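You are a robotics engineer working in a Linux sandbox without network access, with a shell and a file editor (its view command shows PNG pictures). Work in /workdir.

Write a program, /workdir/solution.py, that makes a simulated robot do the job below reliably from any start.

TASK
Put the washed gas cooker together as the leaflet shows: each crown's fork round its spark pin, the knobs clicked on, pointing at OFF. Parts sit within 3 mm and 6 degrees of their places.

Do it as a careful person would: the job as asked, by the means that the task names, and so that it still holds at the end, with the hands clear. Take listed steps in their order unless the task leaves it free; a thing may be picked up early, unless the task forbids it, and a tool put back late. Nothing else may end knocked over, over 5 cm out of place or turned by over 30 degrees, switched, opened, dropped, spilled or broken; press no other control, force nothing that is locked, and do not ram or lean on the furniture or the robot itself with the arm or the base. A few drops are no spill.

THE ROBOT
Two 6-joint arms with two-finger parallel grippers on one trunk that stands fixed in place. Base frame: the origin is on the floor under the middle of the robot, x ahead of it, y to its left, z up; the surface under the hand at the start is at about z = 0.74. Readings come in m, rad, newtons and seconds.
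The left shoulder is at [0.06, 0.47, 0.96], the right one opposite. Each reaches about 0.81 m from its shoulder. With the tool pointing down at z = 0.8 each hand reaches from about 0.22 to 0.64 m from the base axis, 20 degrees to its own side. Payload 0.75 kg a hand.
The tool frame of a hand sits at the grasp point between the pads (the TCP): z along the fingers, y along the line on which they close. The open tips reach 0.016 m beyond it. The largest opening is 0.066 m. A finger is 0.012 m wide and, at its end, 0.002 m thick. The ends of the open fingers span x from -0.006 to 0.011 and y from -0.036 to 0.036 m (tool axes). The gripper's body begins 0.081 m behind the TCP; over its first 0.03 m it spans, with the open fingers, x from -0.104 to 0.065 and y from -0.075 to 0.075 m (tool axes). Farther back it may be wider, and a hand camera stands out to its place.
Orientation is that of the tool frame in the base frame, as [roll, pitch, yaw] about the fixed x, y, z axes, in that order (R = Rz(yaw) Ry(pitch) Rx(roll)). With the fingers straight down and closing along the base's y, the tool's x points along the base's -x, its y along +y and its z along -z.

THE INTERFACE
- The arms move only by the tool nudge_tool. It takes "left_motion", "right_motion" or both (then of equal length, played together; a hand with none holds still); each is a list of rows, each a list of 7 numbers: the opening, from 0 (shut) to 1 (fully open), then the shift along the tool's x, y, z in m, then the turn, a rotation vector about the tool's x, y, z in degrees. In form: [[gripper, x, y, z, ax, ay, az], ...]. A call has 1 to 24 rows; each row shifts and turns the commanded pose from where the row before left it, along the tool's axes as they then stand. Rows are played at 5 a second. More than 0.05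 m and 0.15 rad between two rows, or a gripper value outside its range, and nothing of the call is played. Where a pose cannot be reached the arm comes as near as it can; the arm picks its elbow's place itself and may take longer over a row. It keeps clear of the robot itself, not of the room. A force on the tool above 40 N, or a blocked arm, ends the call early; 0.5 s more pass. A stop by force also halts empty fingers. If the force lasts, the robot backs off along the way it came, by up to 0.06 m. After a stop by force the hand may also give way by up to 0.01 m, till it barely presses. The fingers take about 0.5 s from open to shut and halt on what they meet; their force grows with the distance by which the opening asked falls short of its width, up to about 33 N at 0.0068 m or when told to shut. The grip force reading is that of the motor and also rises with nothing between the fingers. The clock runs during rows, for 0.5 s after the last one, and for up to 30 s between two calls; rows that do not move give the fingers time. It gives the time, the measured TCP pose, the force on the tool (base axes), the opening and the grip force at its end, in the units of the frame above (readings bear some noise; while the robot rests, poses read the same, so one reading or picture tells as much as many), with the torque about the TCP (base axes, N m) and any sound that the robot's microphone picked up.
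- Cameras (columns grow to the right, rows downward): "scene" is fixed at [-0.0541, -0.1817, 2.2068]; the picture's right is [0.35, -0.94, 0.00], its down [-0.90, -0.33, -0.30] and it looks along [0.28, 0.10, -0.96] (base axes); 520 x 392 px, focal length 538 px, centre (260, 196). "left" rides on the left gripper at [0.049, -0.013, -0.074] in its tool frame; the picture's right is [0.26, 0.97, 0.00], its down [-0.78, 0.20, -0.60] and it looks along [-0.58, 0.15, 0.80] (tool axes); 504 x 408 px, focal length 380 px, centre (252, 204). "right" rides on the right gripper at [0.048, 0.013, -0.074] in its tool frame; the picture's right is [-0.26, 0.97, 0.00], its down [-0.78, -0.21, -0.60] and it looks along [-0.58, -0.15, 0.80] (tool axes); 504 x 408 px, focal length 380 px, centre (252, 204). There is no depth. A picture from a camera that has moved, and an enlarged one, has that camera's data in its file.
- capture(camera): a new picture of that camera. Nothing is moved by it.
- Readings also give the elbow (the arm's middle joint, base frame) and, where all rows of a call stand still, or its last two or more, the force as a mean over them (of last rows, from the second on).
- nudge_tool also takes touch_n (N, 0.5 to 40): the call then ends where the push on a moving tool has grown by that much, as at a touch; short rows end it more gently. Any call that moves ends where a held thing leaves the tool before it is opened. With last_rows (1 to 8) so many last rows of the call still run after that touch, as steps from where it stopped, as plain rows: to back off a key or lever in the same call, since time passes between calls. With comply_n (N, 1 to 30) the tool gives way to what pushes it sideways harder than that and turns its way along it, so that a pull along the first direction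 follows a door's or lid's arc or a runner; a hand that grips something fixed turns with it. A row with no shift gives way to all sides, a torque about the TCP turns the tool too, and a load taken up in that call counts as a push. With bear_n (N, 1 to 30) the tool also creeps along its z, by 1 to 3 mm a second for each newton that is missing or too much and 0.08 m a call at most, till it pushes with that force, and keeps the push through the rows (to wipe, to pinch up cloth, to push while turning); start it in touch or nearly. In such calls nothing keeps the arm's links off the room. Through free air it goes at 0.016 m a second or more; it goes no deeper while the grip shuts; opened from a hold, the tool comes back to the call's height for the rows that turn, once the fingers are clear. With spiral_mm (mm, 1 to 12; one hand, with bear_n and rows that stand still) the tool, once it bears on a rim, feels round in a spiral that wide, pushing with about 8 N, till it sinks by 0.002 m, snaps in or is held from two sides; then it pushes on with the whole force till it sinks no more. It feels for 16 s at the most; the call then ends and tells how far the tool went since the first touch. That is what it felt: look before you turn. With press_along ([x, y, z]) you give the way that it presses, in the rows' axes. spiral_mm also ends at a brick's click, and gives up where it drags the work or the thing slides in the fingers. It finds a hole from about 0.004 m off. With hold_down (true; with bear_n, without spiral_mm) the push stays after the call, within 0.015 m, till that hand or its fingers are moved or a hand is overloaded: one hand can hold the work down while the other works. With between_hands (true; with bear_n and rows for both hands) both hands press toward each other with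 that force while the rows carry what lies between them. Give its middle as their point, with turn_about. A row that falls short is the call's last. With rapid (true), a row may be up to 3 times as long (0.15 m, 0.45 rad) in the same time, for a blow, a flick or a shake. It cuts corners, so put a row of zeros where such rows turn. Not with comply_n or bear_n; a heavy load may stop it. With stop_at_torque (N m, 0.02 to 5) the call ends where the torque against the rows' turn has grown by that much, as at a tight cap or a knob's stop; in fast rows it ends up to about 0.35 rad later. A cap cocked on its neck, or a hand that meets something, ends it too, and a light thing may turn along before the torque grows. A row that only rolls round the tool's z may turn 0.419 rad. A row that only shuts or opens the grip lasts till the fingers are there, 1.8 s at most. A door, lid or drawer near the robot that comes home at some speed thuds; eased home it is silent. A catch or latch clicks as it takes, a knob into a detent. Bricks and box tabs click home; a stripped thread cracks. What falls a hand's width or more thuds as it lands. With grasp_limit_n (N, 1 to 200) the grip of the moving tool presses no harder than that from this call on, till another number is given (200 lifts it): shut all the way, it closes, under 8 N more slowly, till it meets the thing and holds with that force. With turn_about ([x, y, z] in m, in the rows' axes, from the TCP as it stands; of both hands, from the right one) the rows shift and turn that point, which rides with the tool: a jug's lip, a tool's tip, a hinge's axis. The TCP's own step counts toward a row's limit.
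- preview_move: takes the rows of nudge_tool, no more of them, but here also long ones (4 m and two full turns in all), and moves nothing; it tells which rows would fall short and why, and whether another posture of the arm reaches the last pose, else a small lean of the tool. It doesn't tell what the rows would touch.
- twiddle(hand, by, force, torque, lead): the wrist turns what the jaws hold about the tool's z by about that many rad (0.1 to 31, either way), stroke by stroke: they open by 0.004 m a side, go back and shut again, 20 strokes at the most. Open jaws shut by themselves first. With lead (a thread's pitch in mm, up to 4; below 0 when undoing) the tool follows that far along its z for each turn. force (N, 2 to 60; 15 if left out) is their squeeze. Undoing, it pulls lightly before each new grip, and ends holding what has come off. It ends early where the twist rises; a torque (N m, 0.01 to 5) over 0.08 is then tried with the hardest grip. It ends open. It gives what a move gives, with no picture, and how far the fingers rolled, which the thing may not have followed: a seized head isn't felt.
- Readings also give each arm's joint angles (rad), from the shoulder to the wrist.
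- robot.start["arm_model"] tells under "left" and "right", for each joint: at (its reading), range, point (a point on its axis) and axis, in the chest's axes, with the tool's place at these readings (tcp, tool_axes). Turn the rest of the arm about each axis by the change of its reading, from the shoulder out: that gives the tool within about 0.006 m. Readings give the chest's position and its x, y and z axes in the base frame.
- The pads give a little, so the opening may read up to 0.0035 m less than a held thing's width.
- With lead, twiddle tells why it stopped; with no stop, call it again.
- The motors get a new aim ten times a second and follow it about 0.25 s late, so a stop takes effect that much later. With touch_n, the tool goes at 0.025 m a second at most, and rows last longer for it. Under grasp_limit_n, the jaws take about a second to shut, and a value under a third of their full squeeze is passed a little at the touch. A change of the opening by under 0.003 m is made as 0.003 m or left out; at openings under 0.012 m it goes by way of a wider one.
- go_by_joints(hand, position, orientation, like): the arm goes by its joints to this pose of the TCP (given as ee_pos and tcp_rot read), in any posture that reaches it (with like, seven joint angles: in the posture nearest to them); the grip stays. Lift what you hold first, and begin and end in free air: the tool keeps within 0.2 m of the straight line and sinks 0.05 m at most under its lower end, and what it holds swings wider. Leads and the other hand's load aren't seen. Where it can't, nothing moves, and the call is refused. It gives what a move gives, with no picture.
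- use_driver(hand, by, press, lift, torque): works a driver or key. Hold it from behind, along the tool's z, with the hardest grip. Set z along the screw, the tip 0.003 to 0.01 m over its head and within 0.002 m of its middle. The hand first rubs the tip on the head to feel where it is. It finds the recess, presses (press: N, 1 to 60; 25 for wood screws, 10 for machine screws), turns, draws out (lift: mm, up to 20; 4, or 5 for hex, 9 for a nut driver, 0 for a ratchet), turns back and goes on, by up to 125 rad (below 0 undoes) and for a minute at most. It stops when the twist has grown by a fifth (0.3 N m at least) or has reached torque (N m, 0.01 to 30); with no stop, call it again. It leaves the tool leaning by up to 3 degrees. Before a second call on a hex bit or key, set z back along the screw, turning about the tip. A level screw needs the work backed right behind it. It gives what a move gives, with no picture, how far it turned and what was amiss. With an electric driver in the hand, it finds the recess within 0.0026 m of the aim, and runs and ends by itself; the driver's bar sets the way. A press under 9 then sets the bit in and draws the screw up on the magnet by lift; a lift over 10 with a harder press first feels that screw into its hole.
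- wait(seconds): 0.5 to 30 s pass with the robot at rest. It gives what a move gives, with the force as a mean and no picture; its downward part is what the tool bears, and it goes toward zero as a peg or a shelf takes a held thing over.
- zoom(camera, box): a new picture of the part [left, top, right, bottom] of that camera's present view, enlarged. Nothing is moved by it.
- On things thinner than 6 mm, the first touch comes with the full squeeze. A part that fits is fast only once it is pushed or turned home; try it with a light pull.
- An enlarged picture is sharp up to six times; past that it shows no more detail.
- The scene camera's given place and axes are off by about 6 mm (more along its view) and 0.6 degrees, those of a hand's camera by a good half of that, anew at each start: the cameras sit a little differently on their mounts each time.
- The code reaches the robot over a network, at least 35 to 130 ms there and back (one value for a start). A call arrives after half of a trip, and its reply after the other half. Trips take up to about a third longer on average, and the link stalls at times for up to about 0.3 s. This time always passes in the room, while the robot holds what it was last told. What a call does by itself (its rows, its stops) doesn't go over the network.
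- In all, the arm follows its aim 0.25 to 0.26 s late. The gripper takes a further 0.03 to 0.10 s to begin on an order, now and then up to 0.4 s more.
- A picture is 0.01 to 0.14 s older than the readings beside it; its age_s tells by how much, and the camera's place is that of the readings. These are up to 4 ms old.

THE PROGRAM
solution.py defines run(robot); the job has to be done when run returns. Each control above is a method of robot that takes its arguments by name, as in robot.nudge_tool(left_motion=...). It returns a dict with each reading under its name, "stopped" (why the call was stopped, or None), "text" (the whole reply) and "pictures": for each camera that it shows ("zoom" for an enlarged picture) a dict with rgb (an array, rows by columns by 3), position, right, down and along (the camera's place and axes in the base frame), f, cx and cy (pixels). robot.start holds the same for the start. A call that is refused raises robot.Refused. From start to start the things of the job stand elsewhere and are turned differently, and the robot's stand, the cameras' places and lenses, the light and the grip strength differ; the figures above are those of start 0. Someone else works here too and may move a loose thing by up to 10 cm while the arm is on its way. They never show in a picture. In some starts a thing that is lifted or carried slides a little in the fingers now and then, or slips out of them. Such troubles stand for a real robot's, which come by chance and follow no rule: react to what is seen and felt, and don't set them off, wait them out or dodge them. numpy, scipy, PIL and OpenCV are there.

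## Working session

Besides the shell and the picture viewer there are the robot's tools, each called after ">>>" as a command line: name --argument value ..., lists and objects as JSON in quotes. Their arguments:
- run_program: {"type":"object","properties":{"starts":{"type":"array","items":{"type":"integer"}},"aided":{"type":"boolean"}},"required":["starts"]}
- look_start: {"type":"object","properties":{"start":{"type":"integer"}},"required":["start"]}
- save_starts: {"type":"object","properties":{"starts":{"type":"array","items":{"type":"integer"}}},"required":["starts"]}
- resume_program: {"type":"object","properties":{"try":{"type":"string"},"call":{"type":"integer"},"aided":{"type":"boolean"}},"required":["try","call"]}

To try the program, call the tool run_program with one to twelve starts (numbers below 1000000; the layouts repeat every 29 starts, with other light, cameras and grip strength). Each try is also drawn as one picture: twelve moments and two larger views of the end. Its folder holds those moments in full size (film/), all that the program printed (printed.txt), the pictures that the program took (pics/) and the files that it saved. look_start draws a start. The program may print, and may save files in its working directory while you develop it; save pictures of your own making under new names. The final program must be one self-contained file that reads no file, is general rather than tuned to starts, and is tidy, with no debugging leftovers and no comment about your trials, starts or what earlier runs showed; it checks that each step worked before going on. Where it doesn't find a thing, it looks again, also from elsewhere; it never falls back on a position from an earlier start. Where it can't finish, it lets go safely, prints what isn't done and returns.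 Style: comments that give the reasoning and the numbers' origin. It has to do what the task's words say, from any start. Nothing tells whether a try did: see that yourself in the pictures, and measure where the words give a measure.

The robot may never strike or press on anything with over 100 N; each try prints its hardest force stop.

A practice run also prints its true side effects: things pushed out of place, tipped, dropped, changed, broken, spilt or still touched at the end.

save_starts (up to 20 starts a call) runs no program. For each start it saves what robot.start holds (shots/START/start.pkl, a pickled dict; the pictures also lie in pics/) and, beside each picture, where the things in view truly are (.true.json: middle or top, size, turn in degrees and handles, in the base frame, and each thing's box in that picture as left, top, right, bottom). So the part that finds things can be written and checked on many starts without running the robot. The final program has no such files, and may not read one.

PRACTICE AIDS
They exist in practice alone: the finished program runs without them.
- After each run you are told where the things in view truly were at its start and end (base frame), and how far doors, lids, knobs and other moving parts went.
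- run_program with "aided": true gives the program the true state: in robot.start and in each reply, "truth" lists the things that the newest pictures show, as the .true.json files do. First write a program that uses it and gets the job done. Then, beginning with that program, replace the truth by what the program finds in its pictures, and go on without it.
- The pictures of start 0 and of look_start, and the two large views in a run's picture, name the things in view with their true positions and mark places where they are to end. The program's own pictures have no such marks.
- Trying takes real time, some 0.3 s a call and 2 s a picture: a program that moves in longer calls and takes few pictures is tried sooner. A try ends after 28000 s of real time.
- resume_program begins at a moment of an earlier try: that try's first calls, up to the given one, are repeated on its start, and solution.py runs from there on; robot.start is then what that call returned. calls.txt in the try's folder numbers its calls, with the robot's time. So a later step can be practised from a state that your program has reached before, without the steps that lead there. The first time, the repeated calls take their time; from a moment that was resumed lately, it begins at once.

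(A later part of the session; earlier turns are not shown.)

```bash
cd /workdir; ls; ls dev dev/src; wc -l dev/src/*.py; cat dev/src/00_head.py dev/src/20_vision.py dev/src/25_solids.py
```

```text
dev
pics
runs
shots
solution.py
start0
dev:
a.png
b.png
ba.py
ba.txt
ba0.pkl
ba1.pkl
ba2.pkl
ba2.py
ba3.py
e2.py
e3.py
e4.py
e5.py
e6.py
e7.py
e8.py
e9.py
fing.py
g_cap.png
g_crown.png
g_knob.png
g_support.png
geo.py
kin.py
lay.py
lib7.py
m1.png
m2.png
mont.py
o1.txt
o2.txt
off.py
partviews.pkl
src
t1.py
t10.py
t11.py
t12.py
t13.py
t14.py
t15.py
t16.py
t17.py
t18.py
t19.py
t2.py
t3.py
t4.py
t5.py
t6.py
t7.py
t8.py
t9.py
tile.py
util.py
vis0.py

dev/src:
00_head.py
20_vision.py
25_solids.py
30_things.py
32_parts.py
35_arm.py
40_calib.py
50_survey.py
55_room.py
  102 dev/src/00_head.py
  179 dev/src/20_vision.py
   77 dev/src/25_solids.py
   77 dev/src/30_things.py
  123 dev/src/32_parts.py
  192 dev/src/35_arm.py
   88 dev/src/40_calib.py
   83 dev/src/50_survey.py
  147 dev/src/55_room.py
 1068 total
"""Put the washed gas cooker together: crowns, caps, pot supports, then knobs.

The fixed camera finds the cooker and the parts. Each hand's camera is then
calibrated against its own fingers and against the cooker, because the joint
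readings are degrees off. Every part is measured before the grasp, in the hand
and on its seat by fitting a model of its edges to the picture. A part that one
arm cannot carry to its seat with a nearly upright hand is first set down where
that arm, or the other one, can take it well.

Lengths are in metres, angles in radians, poses are 4 x 4 matrices in the base
frame unless their name says otherwise.
"""
import collections
import itertools

import cv2
import numpy as np
from scipy.spatial.transform import Rotation

MM = 0.001
DEG = np.pi / 180
UP = np.array([0.0, 0.0, 1.0])


class Trouble(Exception):
    """A step did not work out; the caller looks again and retries."""


# ---------------------------------------------------------------- poses

def rot_y(a):
    c, s = np.cos(a), np.sin(a)
    return np.array([[c, 0, s], [0, 1, 0], [-s, 0, c]])


def rot_z(a):
    c, s = np.cos(a), np.sin(a)
    return np.array([[c, -s, 0], [s, c, 0], [0, 0, 1]])


def frame(position=(0, 0, 0), axes=np.eye(3)):
    pose = np.eye(4)
    pose[:3, :3], pose[:3, 3] = axes, position
    return pose


def level(position=(0, 0, 0), yaw=0.0):
    return frame(position, rot_z(yaw))


def inv(pose):
    return frame(-pose[:3, :3].T @ pose[:3, 3], pose[:3, :3].T)


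def apply(pose, points):
    return np.asarray(points) @ pose[:3, :3].T + pose[:3, 3]


def from_twist(twist):
    """Pose from six numbers: a shift and a rotation vector."""
    return frame(twist[:3], cv2.Rodrigues(np.array(twist[3:], float))[0])


def to_twist(pose):
    return np.r_[pose[:3, 3], Rotation.from_matrix(pose[:3, :3]).as_rotvec()]


def shifted(pose, shift):
    return frame(pose[:3, 3] + shift, pose[:3, :3])


def blend(a, b, share):
    return a @ from_twist(share * to_twist(inv(a) @ b))


def yaw_of(pose):
    return np.arctan2(pose[1, 0] - pose[0, 1], pose[0, 0] + pose[1, 1])


def tilt_of(pose):
    return np.arccos(np.clip(pose[2, 2], -1, 1))


def wrap(angle, period=2 * np.pi):
    return (angle + period / 2) % period - period / 2


def norm(vector):
    return float(np.linalg.norm(vector))


def unit(vectors):
    return vectors / (np.linalg.norm(vectors, axis=-1, keepdims=True) + 1e-12)


def hand_axes(heading, lean):
    """Fingers down, then leant toward `heading`, the way the hand's camera looks.

    The fingers always close along a level line."""
    return rot_z(heading) @ rot_y(-lean) @ np.diag([-1.0, 1.0, -1.0])


# ---------------------------------------------------------------- fitting edges

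class View:
    """A picture with its camera. An outline is a function of the eye's place in a
    thing's own frame that gives points on the visible edges and their directions."""

    def __init__(self, picture):
        self.rgb, self.f = np.asarray(picture["rgb"]), picture["f"]
        self.centre = np.array([picture["cx"], picture["cy"]]) - 0.5
        axes = np.array([picture["right"], picture["down"], picture["along"]]).T
        self.given = frame(picture["position"], Rotation.from_matrix(axes).as_matrix())
        self.camera = self.given
        self.free = np.zeros(self.rgb.shape[:2], np.uint8)
        self.free[3:-3, 3:-3] = 1
        # The root evens out the contrast between black parts and bright steel.
        image = cv2.GaussianBlur(16 * np.sqrt(self.rgb.astype(np.float32) + 4), (0, 0), 0.8)
        self.gx = cv2.Sobel(image, cv2.CV_32F, 1, 0) / 8
        self.gy = cv2.Sobel(image, cv2.CV_32F, 0, 1) / 8
        self.fields = {}

    def project(self, points):
        """Pixels of points given in the camera's frame."""
        return self.centre + self.f * points[..., :2] / np.maximum(points[..., 2:], 1e-3)

    def pixels(self, points):
        return self.project(apply(inv(self.camera), points))

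    def on_plane(self, pixels, height):
        rays = np.c_[(np.atleast_2d(pixels) - self.centre) / self.f, np.ones(np.size(pixels) // 2)]
        rays = rays @ self.camera[:3, :3].T
        return self.camera[:3, 3] + rays * (height - self.camera[2, 3]) / rays[:, 2:]

    def sample(self, image, pixels):
        return cv2.remap(image, pixels.astype(np.float32), None, cv2.INTER_LINEAR)

    def is_free(self, pixels):
        return self.sample(self.free, pixels[None])[0] > 0

    def hide(self, points, margin=3):
        """Mask out the hull of these points (base frame) as standing in the way."""
        local = apply(inv(self.camera), points)
        pixels = self.project(local[local[:, 2] > 0.005])
        if len(pixels) > 2:
            hull = cv2.convexHull(np.clip(pixels, -5000, 5000).round().astype(np.int32))
            cv2.fillConvexPoly(self.free, hull, 0)
            cv2.polylines(self.free, [hull], True, 0, 2 * margin + 1)
        self.fields = {}

    def scale(self, pose):
        """Pixels per metre at this place."""
        return self.f / norm(pose[:3, 3] - self.camera[:3, 3])

    def brightness(self, points):
        """The median grey value at those of the points that are in view."""
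        pixels = self.pixels(points)
        values = self.sample(self.rgb, pixels[None])[0][self.is_free(pixels)]
        return float(np.median(values)) if len(values) else np.nan

    def _trace(self, local, directions):
        pixels = self.project(local)
        return pixels, unit(self.project(local + 1e-4 * directions) - pixels)

    def match(self, outline, poses, blur):
        """For each pose, how well edges in the picture run along the outline (about 0 to 1)."""
        if blur not in self.fields:
            power = (self.gx ** 2 + self.gy ** 2).mean(2) + 2.5 ** 2
            doubled = np.dstack([(self.gy ** 2 - self.gx ** 2).mean(2), (-2 * self.gx * self.gy).mean(2)])
            self.fields[blur] = cv2.GaussianBlur(doubled * (self.free / power)[..., None], (0, 0), blur)
        poses = inv(self.camera) @ np.array(poses)
        points, directions = outline(inv(poses[len(poses) // 2])[:3, 3])
        scores = []
        for batch in np.array_split(poses.astype(np.float32), len(poses) // 500 + 1):
            axes = batch[:, :3, :3].transpose(0, 2, 1)
            pixels, t = self._trace(points @ axes + batch[:, None, :3, 3], directions @ axes)
            got = self.sample(self.fields[blur], pixels)
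            scores.append((got[..., 0] * (t[..., 0] ** 2 - t[..., 1] ** 2)
                           + got[..., 1] * 2 * t[..., 0] * t[..., 1]).mean(1))
        return np.concatenate(scores)

    def edges(self, pixels, along, reach):
        """The offset across `along` to the likeliest edge near each pixel, and its weight."""
        across = np.stack([along[:, 1], -along[:, 0]], 1)
        steps = np.arange(-reach - 1, reach + 1.01, 0.5)
        slope = 0
        for side in (-1.5, 0, 1.5):
            at = (pixels + side * along)[:, None] + steps[None, :, None] * across[:, None]
            slope = slope + (self.sample(self.gx, at) * across[:, 0, None, None]
                             + self.sample(self.gy, at) * across[:, 1, None, None]) / 3
        slope = np.sqrt((slope ** 2).mean(2))
        a, b, c = slope[:, :-2], slope[:, 1:-1], slope[:, 2:]
        weight = np.where((b > a) & (b >= c) & (b > 1), b * b / (b * b + 9), 0)
        offset = steps[1:-1] + 0.25 * np.clip((a - c) / np.minimum(a - 2 * b + c, -1e-6), -1, 1)
        best = np.arange(len(b)), (weight * np.exp(-0.5 * (offset / (0.6 * reach)) ** 2)).argmax(1)
        return across, offset[best], weight[best]

    def fit(self, outline, prior, spread, start=None, reaches=(6, 5, 4, 3, 3, 2, 2)):
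        """Pull a pose onto the picture's edges.

        `spread` is the covariance of the pose about `prior` (or its six standard
        deviations) in the thing's own frame; `reaches` are the search widths in
        pixels, one for each round."""
        spread = np.diag(np.square(spread)) if np.ndim(spread) == 1 else spread
        stiffness = np.linalg.inv(spread)
        pose = prior if start is None else start
        for reach in reaches:
            seen = inv(self.camera) @ pose
            points, directions = outline(inv(seen)[:3, 3])
            local = apply(seen, points)
            pixels, along = self._trace(local, directions @ seen[:3, :3].T)
            keep = self.is_free(pixels) & (local[:, 2] > 0.02)
            if keep.sum() < 8:
                return Fit(pose, np.zeros((6, 6)), 0.0, 0.0)
            points, local = points[keep], local[keep]
            across, offset, weight = self.edges(pixels[keep], along[keep], reach)
            pull = np.c_[across, -(across * local[:, :2]).sum(1) / local[:, 2]] * self.f / local[:, 2:]
            pull = pull @ seen[:3, :3]
            slopes = np.c_[pull, np.cross(points, pull)]
            away, step = to_twist(inv(prior) @ pose), np.zeros(6)
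            for _ in range(5):
                trust = weight / (1 + ((offset - slopes @ step) / (0.3 * reach)) ** 2)
                information = slopes.T @ (slopes * trust[:, None])
                step = np.linalg.solve(information + stiffness, slopes.T @ (trust * offset) - stiffness @ away)
            pose = pose @ from_twist(step)
        hits = (weight * (np.abs(offset - slopes @ step) < 1)).sum()
        return Fit(pose, information, hits, hits / len(weight))


class Fit:
    """A fitted pose. `hits` counts the outline's points that lie within a pixel of
    an edge, weighted by contrast; `share` is their part of those in view."""

    def __init__(self, pose, information, hits, share):
        self.pose, self.information, self.hits, self.share = pose, information, hits, share


def grid(pose, reach, step):
    """Poses shifted over a level square round `pose`."""
    steps = np.arange(-reach, reach + step / 2, step)
    poses = np.tile(pose, (len(steps) ** 2, 1, 1))
    poses[:, :2, 3] += np.array(list(itertools.product(steps, steps)))
    return poses


def ring(centre, radius, count):
    """Points of a level circle, their directions and their outward normals."""
    angles = (np.arange(count) + 0.5) * 2 * np.pi / count
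    out = np.c_[np.cos(angles), np.sin(angles), np.zeros(count)]
    return np.asarray(centre) + radius * out, np.cross(UP, out), out


def circle(centre, radius, count, eye=None, facing=0.0, rise=0.0):
    """A level circle. With an eye, only where the wall at it faces the eye; the
    wall's normal rises by `rise` for a cone, and a negative radius looks inward."""
    points, directions, out = ring(centre, abs(radius), count)
    if eye is None:
        return points, directions
    normals = unit(np.sign(radius) * out + rise * UP)
    keep = (normals * unit(eye - points)).sum(1) > facing
    return points[keep], directions[keep]


def line(a, b, count):
    a, b = np.array(a, float), np.array(b, float)
    return a + np.outer((np.arange(count) + 0.5) / count, b - a), np.tile(unit(b - a), (count, 1))


def rod(a, b, radius, count, eye):
    """The two sides of a round rod, as the eye sees them."""
    points, directions = line(a, b, count)
    toward = eye - a - directions[0] * ((eye - a) @ directions[0])
    sine = radius / norm(toward)
    side = np.cross(directions[0], unit(toward)) * np.sqrt(max(0, 1 - sine ** 2))
    return [(points + radius * (sine * unit(toward) + s * side), directions) for s in (1, -1)]


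def joined(edges):
    return np.vstack([e[0] for e in edges]), np.vstack([e[1] for e in edges])


# ---------------------------------------------------------------- solids

def rim(points, along, a, b, bevel, eye, crease):
    """What shows of a rounded edge between faces with the normals `a` and `b`: its
    silhouette, and with `crease` also the edge itself where both faces are in view."""
    toward = unit(eye - points)
    fa, fb = (a * toward).sum(1, keepdims=True), (b * toward).sum(1, keepdims=True)
    keep = ((fa * fb < 0) | (crease & (fa > 0.15) & (fb > 0.15)))[:, 0]
    return (points + bevel * (unit(abs(fb) * a + abs(fa) * b) - a - b))[keep], along[keep]


class Drum:
    """An upright round solid, hollow if it has a bore. Sizes are given in mm."""

    def __init__(self, radius, low, high, bore=0.0, bevel=0.0, crease=False, count=72):
        self.radius, self.low, self.high, self.bore, self.bevel = np.array([radius, low, high, bore, bevel]) * MM
        self.crease, self.count = crease, count

    def contains(self, points):
        r, z = np.hypot(points[..., 0], points[..., 1]), points[..., 2]
        return (r < self.radius) & (r >= self.bore) & (z > self.low) & (z < self.high)

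    def edges(self, eye):
        found = []
        for radius, side in ((self.radius, 1), (self.bore, -1))[:1 + (self.bore > 0)]:
            for height, face in ((self.high, UP), (self.low, -UP)):
                points, along, out = ring(height * UP, radius, self.count)
                found.append(rim(points, along, side * out, face, self.bevel, eye, self.crease))
        if np.hypot(*eye[:2]) > 2 * self.radius:
            found += rod((self.low + self.bevel) * UP, (self.high - self.bevel) * UP, self.radius, 4, eye)
        return found

    def hulls(self):
        """Convex pieces; a thin ring is cut up, so that its opening stays free."""
        points = np.stack([ring(z * UP, r, 24)[0] for z in (self.low, self.high) for r in (self.bore, self.radius)], 1)
        if self.bore < 0.8 * self.radius:
            return [points.reshape(-1, 3)]
        return list(np.concatenate([points, np.roll(points, 1, 0)], 1))


class Block:
    """A box between two corners (mm), turned by `yaw` about the thing's axis."""

    def __init__(self, low, high, bevel=0.0, yaw=0.0, step=2.0):
        self.bounds, self.bevel, self.axes = np.array([low, high]) * MM, bevel * MM, rot_z(yaw)
        lines = []
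        for k, i, j in ((0, 1, 2), (1, 2, 0), (2, 0, 1)):
            for si, sj in itertools.product((0, 1), repeat=2):
                ends = self.bounds.copy()
                ends[:, i], ends[:, j] = self.bounds[si, i], self.bounds[sj, j]
                ends[:, k] += self.bevel, -self.bevel
                points, along = line(*ends, int(round((high[k] - low[k]) / step, 1)) or 1)
                faces = (2 * si - 1) * np.eye(3)[i], (2 * sj - 1) * np.eye(3)[j]
                lines.append(np.stack(np.broadcast_arrays(points, along, *faces)))
        self.lines = np.concatenate(lines, 1) @ self.axes.T

    def contains(self, points):
        local = points @ self.axes
        return ((local > self.bounds[0]) & (local < self.bounds[1])).all(-1)

    def edges(self, eye):
        return [rim(*self.lines, self.bevel, eye, False)]

    def hulls(self):
        return [np.array(list(itertools.product(*self.bounds.T))) @ self.axes.T]


def solid_outline(solids, blockers=()):
    """The outline of some solids, less what they or the `blockers` hide."""
    def outline(eye):
        points, along = joined([edge for solid in solids for edge in solid.edges(eye)])
        rays = points[:, None] + np.geomspace(3 * MM, 70 * MM, 24)[:, None] * unit(eye - points)[:, None]
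        hidden = np.any([solid.contains(rays).any(1) for solid in (*solids, *blockers)], 0)
        return points[~hidden], along[~hidden]
    return outline
```

```bash
cd /workdir; cat dev/src/30_things.py dev/src/32_parts.py
```

```text
# ---------------------------------------------------------------- the things

# All sizes were measured in pictures from several sides.
FULL_OPENING = 66 * MM
# A finger: its inner face narrows to a 10 mm edge, 16.5 mm beyond the TCP.
TIP = np.array([2.9, 0, 16.5]) * MM
FINGER = np.array([[7.8, 0, 16.5], [-2.0, 0, 16.5], [-18.6, 4.5, -30],
                   [7.8, 2.1, 16.5], [17.2, 22.2, -30]]) * MM
FINGER_BLADE = np.vstack([FINGER, np.array([[-18.6, 22.2, -30], [17.2, 4.5, -30]]) * MM])
# The thick root of a finger, which hides much when the fingers are near each other.
FINGER_ROOT = np.array([[x, y, z] for x in (-24, 21) for y in (3, 27) for z in (-27, -60)]) * MM
FINGER_SKIN = np.array([FINGER_BLADE[tip] + (FINGER_BLADE[root] - FINGER_BLADE[tip]) * back / 46.5
                        for tip, root in ((0, 6), (1, 2), (3, 4), (1, 5)) for back in (0, 3, 7, 12, 19, 27, 36, 46.5)])
# The fingers' rails, the box that sticks out opposite the camera, and the camera in its own frame.
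HAND_BODY = np.array([(x, y, z) for xs, ys in (((-22, 22), range(-75, 76, 25)), ((-104, -80, -55), (-24, 0, 24)))
                      for x in xs for y in ys for z in (-81, -111)]) * MM
CAMERA_BOX = np.array(list(itertools.product((-9, 9), (-9, 9), (0, -12)))) * MM

# The cooker's frame lies on its top under the middle burner; x points from the
# knobs to the burners, which is also the way to OFF and to the spark pins.
COOKER_HEIGHT = 58 * MM
COOKER_FRONT, COOKER_BACK, COOKER_SIDE, COOKER_BEVEL = -130.7 * MM, 85 * MM, 250.5 * MM, 4 * MM
BURNERS = (166.7 * MM, 0.0, -166.7 * MM)
DISH_FOOT, DISH_TOP, DISH_HEIGHT = 54.15 * MM, 50.5 * MM, 5.75 * MM
SOCKET_HEIGHT = 15.6 * MM
STEM_X, STEM_RADIUS, STEM_HEIGHT = -105.1 * MM, 2.9 * MM, 13 * MM
SIZES = ("small", "medium", "large")
SOCKET = dict(zip(SIZES, np.array([15.7, 17.3, 18.8]) * MM))
BORE = dict(zip(SIZES, np.array([8.7, 10.25, 11.8]) * MM))
PIN_X = dict(zip(SIZES, np.array([27.2, 31.3, 35.4]) * MM))
PIN_HEIGHT = 29 * MM
# The gas inlet sticks out at the back: x, y, radius and top of a cylinder round it.
INLET = (95 * MM, 190 * MM, 15 * MM, -15 * MM)


def finger_points(points, opening):
    return [(points + [0, opening / 2, 0]) * [1, side, 1] for side in (1, -1)]


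def finger_outline(opening):
    edges = []
    for near, far, root, outer, outer_root in finger_points(FINGER, opening):
        edges += [line(near + 0.1 * (far - near), far + 0.1 * (near - far), 10),
                  line(far + 0.03 * (root - far), far + 0.8 * (root - far), 24),
                  line(outer + 0.03 * (outer_root - outer), outer + 0.55 * (outer_root - outer), 24)]
    return lambda eye: joined(edges)


def socket_edges(y, size, eye):
    return [circle((0, y, SOCKET_HEIGHT), SOCKET[size], 36),
            circle((0, y, SOCKET_HEIGHT), BORE[size], 24),
            circle((0, y, DISH_HEIGHT), SOCKET[size], 36, eye, 0.25)]


def cooker_outline(sizes):
    """`sizes` names each burner's socket, or holds None where it is unknown or covered."""
    def outline(eye):
        edges = []
        for y, size in zip(BURNERS, sizes):
            edges += [circle((0, y, 0), DISH_FOOT, 90, eye, 0.25, (DISH_FOOT - DISH_TOP) / DISH_HEIGHT),
                      circle((0, y, DISH_HEIGHT), DISH_TOP, 90),
                      circle((STEM_X, y, STEM_HEIGHT), STEM_RADIUS, 12)]
            edges += rod((STEM_X, y, 2 * MM), (STEM_X, y, STEM_HEIGHT - MM), STEM_RADIUS, 5, eye)
            edges += socket_edges(y, size, eye) if size else []
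        # The top's rounded edges are sharp only where they stand against the table.
        b = COOKER_BEVEL
        corners = np.array([(COOKER_BACK - b, COOKER_SIDE - b, -b), (COOKER_BACK - b, b - COOKER_SIDE, -b),
                            (COOKER_FRONT + b, b - COOKER_SIDE, -b), (COOKER_FRONT + b, COOKER_SIDE - b, -b)])
        for start, end in zip(corners, np.roll(corners, -1, 0)):
            out = np.cross(UP, unit(end - start))
            if (eye - start) @ out < 0:
                sides = rod(start, end, b, int(norm(end - start) / (5 * MM)), eye)
                edges.append(max(sides, key=lambda side: side[0][0] @ out))
        return joined(edges)
    return outline


class Grip:
    """A way to take a part; sizes are given in mm. The fingers close on `width`, with
    their tips `height` over its foot and `back` from its axis. Leaning, their edge
    dips at its rear end, so they go up and ahead by `lift` times the lean's sine.
    A grip with a `cost` is a makeshift, good for fetching but not for seating."""

    def __init__(self, width, height, lift=0.0, back=0.0, headings=None, cost=0.0):
        self.width, self.height, self.lift, self.back = np.array([width, height, lift, back]) * MM
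        self.opening = min(FULL_OPENING, self.width + 18 * MM)
        self.headings, self.cost = headings, cost

    def pose(self, heading, lean):
        """The hand's pose in the part's frame."""
        axes, lift = hand_axes(heading, lean), self.lift * np.sin(lean)
        return frame(rot_z(heading) @ (lift - self.back, 0, self.height + lift) - axes @ TIP, axes)


class Part:
    """A loose part. Its frame lies at the middle of its foot, with x along the fork
    or the knob's mark. The first `round_solids` of its solids look alike at any yaw.

    period     the yaw after which it repeats itself, 0 if it is round
    rise       the height of its foot over the cooker's top when it is seated
    sink       how far it goes down from first meeting its seat until it is home
    foot       the radius that it stands on
    easy_lean  the hand's lean up to which it is seated without trouble
    """
    size, period, round_solids, easy_lean = None, 2 * np.pi, 1, 30 * DEG

    def __init__(self):
        self.pose, self.seat, self.seated = None, None, False
        self.outline = solid_outline(self.solids)
        self.hulls = [hull for solid in self.solids for hull in solid.hulls()]
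        self.corners = np.vstack(self.hulls)
        self.radius, self.height = np.hypot(*self.corners[:, :2].T).max(), self.corners[:, 2].max()
        self.name = f"{self.size} {self.kind}" if self.size else self.kind

    def posts(self):
        """Upright cylinders (x, y, radius, top) that enclose the part."""
        return np.array([[*self.pose[:2, 3], self.radius, apply(self.pose, self.corners)[:, 2].max()]])

    def in_the_way(self, points):
        """Whether points of the hand (last axis but one) would meet the part where they should not."""
        return np.zeros(points.shape[:-2], bool)

    def locate(self, view, guess, reach, spread):
        """Find the part, at any yaw, within `reach` of a guessed pose."""
        scale = view.scale(guess)
        blur = max(1.0, round(0.7 * MM * scale))
        centred = solid_outline(self.solids[:self.round_solids])
        guesses = grid(guess, reach, blur / scale)
        pose = guesses[view.match(centred, guesses, blur).argmax()]
        pose = view.fit(centred, pose, spread, reaches=(4, 3, 2)).pose
        if self.period:
            keys = solid_outline(self.solids[self.round_solids:], self.solids[:self.round_solids])
            turned = [pose @ level(yaw=yaw) for yaw in np.arange(0, self.period, 3 * DEG)]
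            pose = max(turned, key=lambda each: view.match(keys, [each], blur)[0])
        return view.fit(self.outline, self.right_way_round(view, pose), spread)

    def right_way_round(self, view, pose):
        return pose


class Crown(Part):
    kind, round_solids = "crown", 2
    # Its 9 mm spigot goes into the socket.
    sink, rise = 9 * MM, SOCKET_HEIGHT - 9 * MM

    def __init__(self, size):
        radius, hole = {"small": (21, 5.8), "medium": (25, 7.3), "large": (29, 8.8)}[size]
        self.size, self.foot = size, BORE[size]
        self.solids = [Drum(radius - 0.45, 14, 21, radius - 8.2, crease=True), Drum(radius, 9, 14, hole, crease=True),
                       Block((radius - 1, 4.2, 9), (radius + 11, 7.2, 14), 0.5, step=1.2),
                       Block((radius - 1, -7.2, 9), (radius + 11, -4.2, 14), 0.5, step=1.2)]
        # Low on its wall, or else just over the fork.
        self.grips = [Grip(2 * radius, 11), Grip(2 * radius, 15.5, lift=5, cost=3)]
        super().__init__()

    def posts(self):
        body, fork = self.solids[1].radius, apply(self.pose, (self.radius - 6 * MM, 0, 14 * MM))
        return np.array([[*self.pose[:2, 3], body, super().posts()[0, 3]], [*fork[:2], 9.5 * MM, fork[2]]])

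    def in_the_way(self, points):
        x, y, z = np.moveaxis(points, -1, 0)
        return ((x > 0) & (x < self.radius + 2 * MM) & (abs(y) < 8.5 * MM) & (z < 15 * MM)).any(-1)


class Cap(Part):
    kind, period = "cap", 0
    # Its disc ends on top of the 21 mm crown, with the 6.5 mm spigot in the crown's recess.
    sink, rise = 6.5 * MM, Crown.rise + 14.5 * MM

    def __init__(self, size):
        radius = {"small": 21.5, "medium": 25.5, "large": 29.5}[size]
        self.size, self.foot = size, (radius - 9.5) * MM
        self.solids, self.grips = [Drum(radius, 6.5, 11, bevel=0.7)], [Grip(2 * radius, 4.5, lift=1.5)]
        super().__init__()


class Support(Part):
    kind, period, foot, easy_lean = "pot support", np.pi / 2, 60 * MM, 25 * DEG
    # Its ring goes round the dish, with the prongs on the diagonals as in the leaflet.
    sink, rise = DISH_HEIGHT, 0.0
    solids = [Drum(59.4, 0, 10, 55, 0.3)] + [Block(low, (63.6, 2.25, 45.5), 0.9, yaw * DEG, 3.7)
                                             for yaw in (45, 135, 225, 315)
                                             for low in ((55.5, -2.25, 1), (34.3, -2.25, 37))]
    # By the inner end of the nearest prong, as close to its middle as can be.
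    grips = [Grip(4.5, 35, back=42, headings=(45, 135, 225, 315))]


class Knob(Part):
    kind, foot, easy_lean = "knob", 16 * MM, 15 * DEG
    sink, rise = 12 * MM, 1 * MM
    solids = [Drum(16, 0, 12, bevel=0.7), Block((-15.2, -5.7, 12), (15.2, 5.7, 25.5), 2.3, step=1.5),
              Block((2.3, -1.25, 25.5), (13.4, 1.25, 25.9), step=1.0)]
    # By its ridge, just over the disc, which then bears the push onto the stem; or else by the disc.
    grips = [Grip(11.4, 14, lift=3, headings=(0, 180)), Grip(32, 4.5, lift=1.5, cost=0.5)]

    def right_way_round(self, view, pose):
        mark = line((4 * MM, 0, 26 * MM), (12 * MM, 0, 26 * MM), 9)[0]
        return max((pose, pose @ level(yaw=np.pi)), key=lambda each: view.brightness(apply(each, mark)))
```

```bash
cd /workdir; cat dev/src/35_arm.py dev/src/40_calib.py
```

```text
# ---------------------------------------------------------------- arms

# Link sizes and joint ranges as robot.start["arm_model"] gives them. The last
# three axes meet in the wrist, so the joints follow from a pose in closed form.
UPPER_ARM = np.array([0.06, 0.0, 0.30])
FOREARM, HAND = 0.30, 0.1998
JOINT_LOW = np.array([-3.05, -1.81, 0.25, -3.05, -1.83, -3.05])
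JOINT_HIGH = np.array([3.05, 1.22, 3.10, 3.05, 2.19, 3.05])
# Planned poses leave room for corrections, and keep the wrist from lying straight, where it flips.
EASY_LOW = np.array([-2.9, -1.6, 0.2, -1.7, 0.22, -2.9])
EASY_HIGH = np.array([2.9, 1.205, 3.0, 1.7, 2.1, 2.9])
# Straight, the arm spans 0.606 m from shoulder to wrist.
STRETCH = 0.598
# Folded inward over the robot's own base, where it hides none of the table.
PARKED = np.array([1.45, -0.45, 1.95, 0.0, 1.64, 0.0])


class Arm:
    """One arm. `reading` and `command` are in the terms of the motors' readings;
    `pose` is where the fingers really are, by the calibration in `errors`."""

    def __init__(self, robot, side):
        self.robot, self.side = robot, side
        self.sign = 1 if side == "right" else -1
        self.shoulder = (np.array(robot.start["chest position"])
                         + robot.start["arm_model"][side]["point"][1])
        self.errors = np.zeros(len(ARM_ERRORS))
        self.grip = 1.0
        self._take(robot.start)
        self.command = self.reading
        # The camera's pose in the hand: as stated, and as it turns out to be.
        self.nominal_mount = inv(self.reading) @ View(robot.start["pictures"][side]).given
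        self.mount = self.nominal_mount

    def _take(self, reply):
        self.reply = reply
        axes = Rotation.from_euler("xyz", reply[self.side + "_tcp_rot"]).as_matrix()
        self.reading = frame(reply[self.side + "_ee_pos"], axes)
        self.width = reply[self.side + "_width"]
        self.force = np.array(reply[self.side + "_contact_force"])

    def forward(self, q):
        axes = rot_z(self.sign * q[0]) @ rot_y(q[1])
        elbow = self.shoulder + axes @ UPPER_ARM
        axes = axes @ rot_y(q[2])
        wrist = elbow + FOREARM * axes[:, 2]
        axes = axes @ rot_z(self.sign * q[3]) @ rot_y(q[4]) @ rot_z(self.sign * q[5])
        return frame(wrist + HAND * axes[:, 2], axes)

    def joints(self, pose):
        """Joint angles for a pose; beyond its reach the arm is stretched toward it."""
        w = pose[:3, 3] - HAND * pose[:3, 2] - self.shoulder
        upper, crank = norm(UPPER_ARM), np.arctan2(UPPER_ARM[0], UPPER_ARM[2])
        cos = np.clip((w @ w - upper ** 2 - FOREARM ** 2) / (2 * upper * FOREARM), -1, 1)
        bend, azimuth = np.arccos(cos), np.arctan2(w[1], w[0])
        raised = (np.arctan2(np.hypot(w[0], w[1]), w[2]) - crank
                  - np.arctan2(FOREARM * np.sin(bend), upper + FOREARM * cos))
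        r = (rot_z(azimuth) @ rot_y(raised + bend + crank)).T @ pose[:3, :3]
        return np.array([self.sign * azimuth, raised, bend + crank,
                         self.sign * np.arctan2(r[1, 2], r[0, 2]),
                         np.arccos(np.clip(r[2, 2], -1, 1)),
                         self.sign * np.arctan2(r[2, 1], -r[2, 0])])

    def strain(self, pose):
        """0 for a pose that is easy to hold, more near the arm's limits, infinite beyond them."""
        stretch = norm(pose[:3, 3] - HAND * pose[:3, 2] - self.shoulder)
        q = self.joints(pose) - self.errors[:6]
        if stretch > STRETCH or np.any(q < EASY_LOW) or np.any(q > EASY_HIGH):
            return np.inf
        return (max(0, (stretch - 0.56) / 0.03) ** 2 + max(0, (q[1] - 1.1) / 0.06) ** 2
                + max(0, (0.5 - q[4]) / 0.2) ** 2 + (q[3] / 1.2) ** 2 + 0.2 * (q[5] / 2) ** 2)

    @staticmethod
    def _joint_errors(q, errors):
        """Fixed offsets, and a give of the wrist that grows as the hand leans out."""
        return errors[:6] + errors[6] * np.sin(q[1] + q[2] + q[4]) * np.eye(6)[4]

    def actual(self, reading, errors=None):
        errors = self.errors if errors is None else errors
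        q = self.joints(reading)
        pose = self.forward(q + self._joint_errors(q, errors)) @ from_twist(errors[7:13])
        return shifted(pose, errors[13:])

    def as_read(self, pose):
        """The reading at which the fingers really are at `pose`."""
        q = self.joints(shifted(pose, -self.errors[13:]) @ inv(from_twist(self.errors[7:13])))
        return self.forward(np.clip(q - self._joint_errors(q, self.errors), JOINT_LOW, JOINT_HIGH))

    @property
    def pose(self):
        return self.actual(self.reading)

    def play(self, commands, rest=0, **options):
        """Play commanded poses, then `rest` still rows. Returns why it stopped early, or None."""
        rows, last = [], self.command
        for command in commands:
            step = to_twist(inv(last) @ command)
            count = int(max(norm(step[:3]) / 0.045, norm(step[3:]) / 0.14)) + 1
            start = last
            for k in range(1, count + 1):
                here = blend(start, command, k / count)
                step, last = to_twist(inv(last) @ here), here
                rows.append([float(v) for v in (self.grip, *step[:3], *step[3:] / DEG)])
        rows += [[float(self.grip)] + [0.0] * 6] * rest
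        for k in range(0, len(rows), 24):
            self._take(self.robot.nudge_tool(**{self.side + "_motion": rows[k:k + 24]}, **options))
            if self.reply["stopped"]:
                self.command = self.reading
                return self.reply["stopped"]
        # Friction accounts for 2 cm at most; beyond that the arm has fallen short.
        short = norm(last[:3, 3] - self.reading[:3, 3]) > 35 * MM
        self.command = self.reading if short else last
        return "it fell short" if short else None

    def move(self, commands, rest=0):
        stopped = self.play(commands, rest)
        if stopped:
            raise Trouble(f"the {self.side} arm stopped: {stopped}")

    def path(self, goal, step):
        """Commands that lead to a reading by turning all joints evenly."""
        a, b = self.joints(self.command), self.joints(goal)
        coarse = [self.forward(a + (b - a) * share) for share in np.linspace(0, 1, 11)]
        moves = [to_twist(inv(p) @ q) for p, q in zip(coarse, coarse[1:])]
        count = int(10 * max(max(norm(m[:3]) / step, norm(m[3:]) / 0.13) for m in moves)) + 1
        return [self.forward(a + (b - a) * k / count) for k in range(count + 1)]

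    def steer(self, goal, point=TIP):
        """Move the command by what the hand still lacks to its `goal`, turning about `point`.

        The command thus keeps its lead over the hand, which friction demands."""
        pose, aim = self.pose, self.actual(self.command)
        axes = goal[:3, :3] @ pose[:3, :3].T @ aim[:3, :3]
        place = apply(aim, point) + apply(goal, point) - apply(pose, point)
        target = self.as_read(frame(place - axes @ point, axes))
        count = int(norm(target[:3, 3] - self.command[:3, 3]) / (12 * MM)) + 1
        self.move([blend(self.command, target, (k + 1) / count) for k in range(count)])

    def turn_joints(self, turns):
        self.move([self.forward(np.clip(self.joints(self.command) + np.r_[turns, 0, 0, 0], JOINT_LOW, JOINT_HIGH))])

    def lacking(self, goal, point):
        """The turns of waist, shoulder and elbow that take `point` (in the hand) to the
        place `goal`, and how far it goes for each radian of them."""
        q, here = self.joints(self.reading), apply(self.pose, point)
        slopes = np.array([apply(self.actual(self.forward(q + 1e-4 * axis)), point) - here
                           for axis in np.eye(6)[:3]]).T / 1e-4
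        return np.linalg.solve(slopes, goal - here), slopes

    def settle(self, goal, point=TIP, above=0.0, tolerance=0.8 * MM):
        """Bring `point` to where the shoulder alone would lower it by `above` onto `goal`.

        The wrist's joints stick and then jump by over a millimetre, and the shoulder's
        friction is 2 cm wide. Waist and elbow follow to 0.4 mm, so they do the aiming."""
        for _ in range(16):
            turns, slopes = self.lacking(goal, point)
            turns[1] += above / slopes[2, 1]
            outward = slopes[:, 2] - slopes[:, 1] * slopes[2, 2] / slopes[2, 1]
            misses = abs(turns) * (norm(slopes[:, 0]), abs(slopes[2, 1]), norm(outward))
            due = misses > (tolerance, 1.5 * MM, tolerance)
            if not due.any():
                break
            self.turn_joints(turns * due * (0.9, 0.8, 0.9))

    def hull(self, opening):
        """Points over the hand's underside, closest together near the fingertips."""
        fingers = finger_points(np.vstack([FINGER_SKIN, FINGER_ROOT]), opening)
        return np.vstack([*fingers, HAND_BODY, apply(self.mount, CAMERA_BOX)])

    def look(self):
        """A picture from this hand, with the fingers masked out."""
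        view = View(self.robot.capture(camera=self.side)["pictures"][self.side])
        view.reading = view.given @ inv(self.nominal_mount)
        view.camera = self.mount
        for shape in (FINGER_BLADE, FINGER_ROOT):
            for points in finger_points(shape, self.width):
                view.hide(points)
        view.camera = self.actual(view.reading) @ self.mount
        return view

        self.grip = float(np.clip(opening / FULL_OPENING, 0, 1))
        self.play([], rest=3)


# What is unknown about an arm, as standard deviations: the six joint offsets (the
# wrist's make up most of the stated 2 to 6 degrees), the wrist's give, and what
# is left over at the fingers and at the shoulder.
ARM_ERRORS = np.r_[np.array([0.7, 0.7, 0.7, 3, 3, 3, 0.5]) * DEG,
                   [1 * MM] * 3, [0.3 * DEG] * 3, [1.5 * MM] * 3]


# ---------------------------------------------------------------- calibration

def find_mount(arm, view):
    """The camera's true pose in the hand, from where the open fingers show."""
    view.camera = arm.nominal_mount
    outline = finger_outline(arm.width)
    steps = np.arange(-9, 9.1, 1.5) * MM
    guesses = [frame(shift) for shift in itertools.product(steps, repeat=3)]
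    start = guesses[view.match(outline, guesses, 2.0).argmax()]
    # The mount is off by about 3 mm and a quarter of a degree.
    found = view.fit(outline, frame(), [3 * MM] * 3 + [0.25 * DEG] * 3, start, (8, 6, 5, 4, 3, 3, 2, 2))
    found.pose = inv(found.pose) @ arm.nominal_mount
    return found


class Calibration:
    """A Kalman filter over the cooker's place and both arms' errors, fed with
    pictures of the cooker from the hands."""

    COOKER_SPREAD = np.array([15 * MM, 15 * MM, 3 * MM, 1.5 * DEG])
    # What a single view departs from the model by: play in the joints, noise in the readings.
    VIEW_SPREAD = np.array([0.5 * MM] * 3 + [0.2 * DEG] * 3)

    def __init__(self, arms):
        self.arms = arms
        self.state = np.zeros(4 + 2 * len(ARM_ERRORS))
        self.forget()

    def forget(self):
        self.covariance = np.diag(np.r_[self.COOKER_SPREAD, ARM_ERRORS, ARM_ERRORS] ** 2)

    def put_cooker(self, pose):
        self.state[:4] = *pose[:3, 3], yaw_of(pose)
        self.covariance[:4], self.covariance[:, :4] = 0, 0
        self.covariance[:4, :4] = np.diag(self.COOKER_SPREAD ** 2)

    @property
    def cooker(self):
        return level(self.state[:3], self.state[3])

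    def _slots(self, arm):
        return 4 + len(ARM_ERRORS) * self.arms.index(arm) + np.arange(len(ARM_ERRORS))

    def _cooker_in_hand(self, arm, reading, state):
        return inv(arm.actual(reading, state[self._slots(arm)])) @ level(state[:3], state[3])

    def update(self, arm, view, outline, wide=False):
        """Fit the cooker in a view from `arm`. If it fits, learn from it and move the
        view's camera to where the fit shows it to be."""
        expected = self._cooker_in_hand(arm, view.reading, self.state)
        slopes = np.zeros((6, len(self.state)))
        for k in np.r_[:4, self._slots(arm)]:
            nudged = self.state + 1e-5 * np.eye(len(self.state))[k]
            slopes[:, k] = to_twist(inv(expected) @ self._cooker_in_hand(arm, view.reading, nudged)) / 1e-5
        play = np.array([to_twist(inv(expected) @ from_twist(1e-5 * axis) @ expected) / 1e-5
                         for axis in np.eye(6)]).T * self.VIEW_SPREAD
        spread = slopes @ self.covariance @ slopes.T + play @ play.T
        cooker = self.cooker
        view.camera = cooker @ inv(expected) @ arm.mount
        if wide:
            # Before calibration the camera may look 10 degrees amiss.
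            turns = np.arange(-13, 13.1, 0.5) * DEG
            guesses = [view.camera @ from_twist([0, 0, depth, 0, 0, roll]) for roll in np.arange(-6, 7, 2) * DEG
                       for depth in (-10 * MM, 0, 10 * MM)]
            pans = np.tile(np.eye(4), (len(turns) ** 2, 1, 1))
            pans[:, :3, :3] = Rotation.from_rotvec([(a, b, 0) for a in turns for b in turns]).as_matrix()
            guesses = np.concatenate([g @ pans @ inv(view.camera) @ cooker for g in guesses])
            scores = view.match(outline, guesses, 2.5)
            fits = [view.fit(outline, cooker, 4 * spread, guesses[k], (10, 8, 6, 5, 4, 3, 3, 2, 2))
                    for k in np.argsort(-scores)[:12:2]]
        else:
            guesses = grid(cooker, 4 * MM, 0.5 * MM)
            starts = (cooker, guesses[view.match(outline, guesses, 1.0).argmax()])
            fits = [view.fit(outline, cooker, 4 * spread, start, (5, 4, 3, 3, 2, 2)) for start in starts]
        # Edge points err alike by about 2 pixels, hence the factors of 4.
        found = max(fits, key=lambda fit: fit.hits)
        found.good = found.hits > 25 and found.share > 0.3
        if found.good:
            after = np.linalg.inv(np.linalg.inv(spread) + found.information / 4)
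            gain = self.covariance @ slopes.T @ np.linalg.inv(spread)
            self.state = self.state + gain @ to_twist(inv(cooker) @ found.pose)
            self.covariance = self.covariance - gain @ (spread - after) @ gain.T
            for each in self.arms:
                each.errors = self.state[self._slots(each)]
            view.camera = self.cooker @ inv(found.pose) @ view.camera
        return found
```

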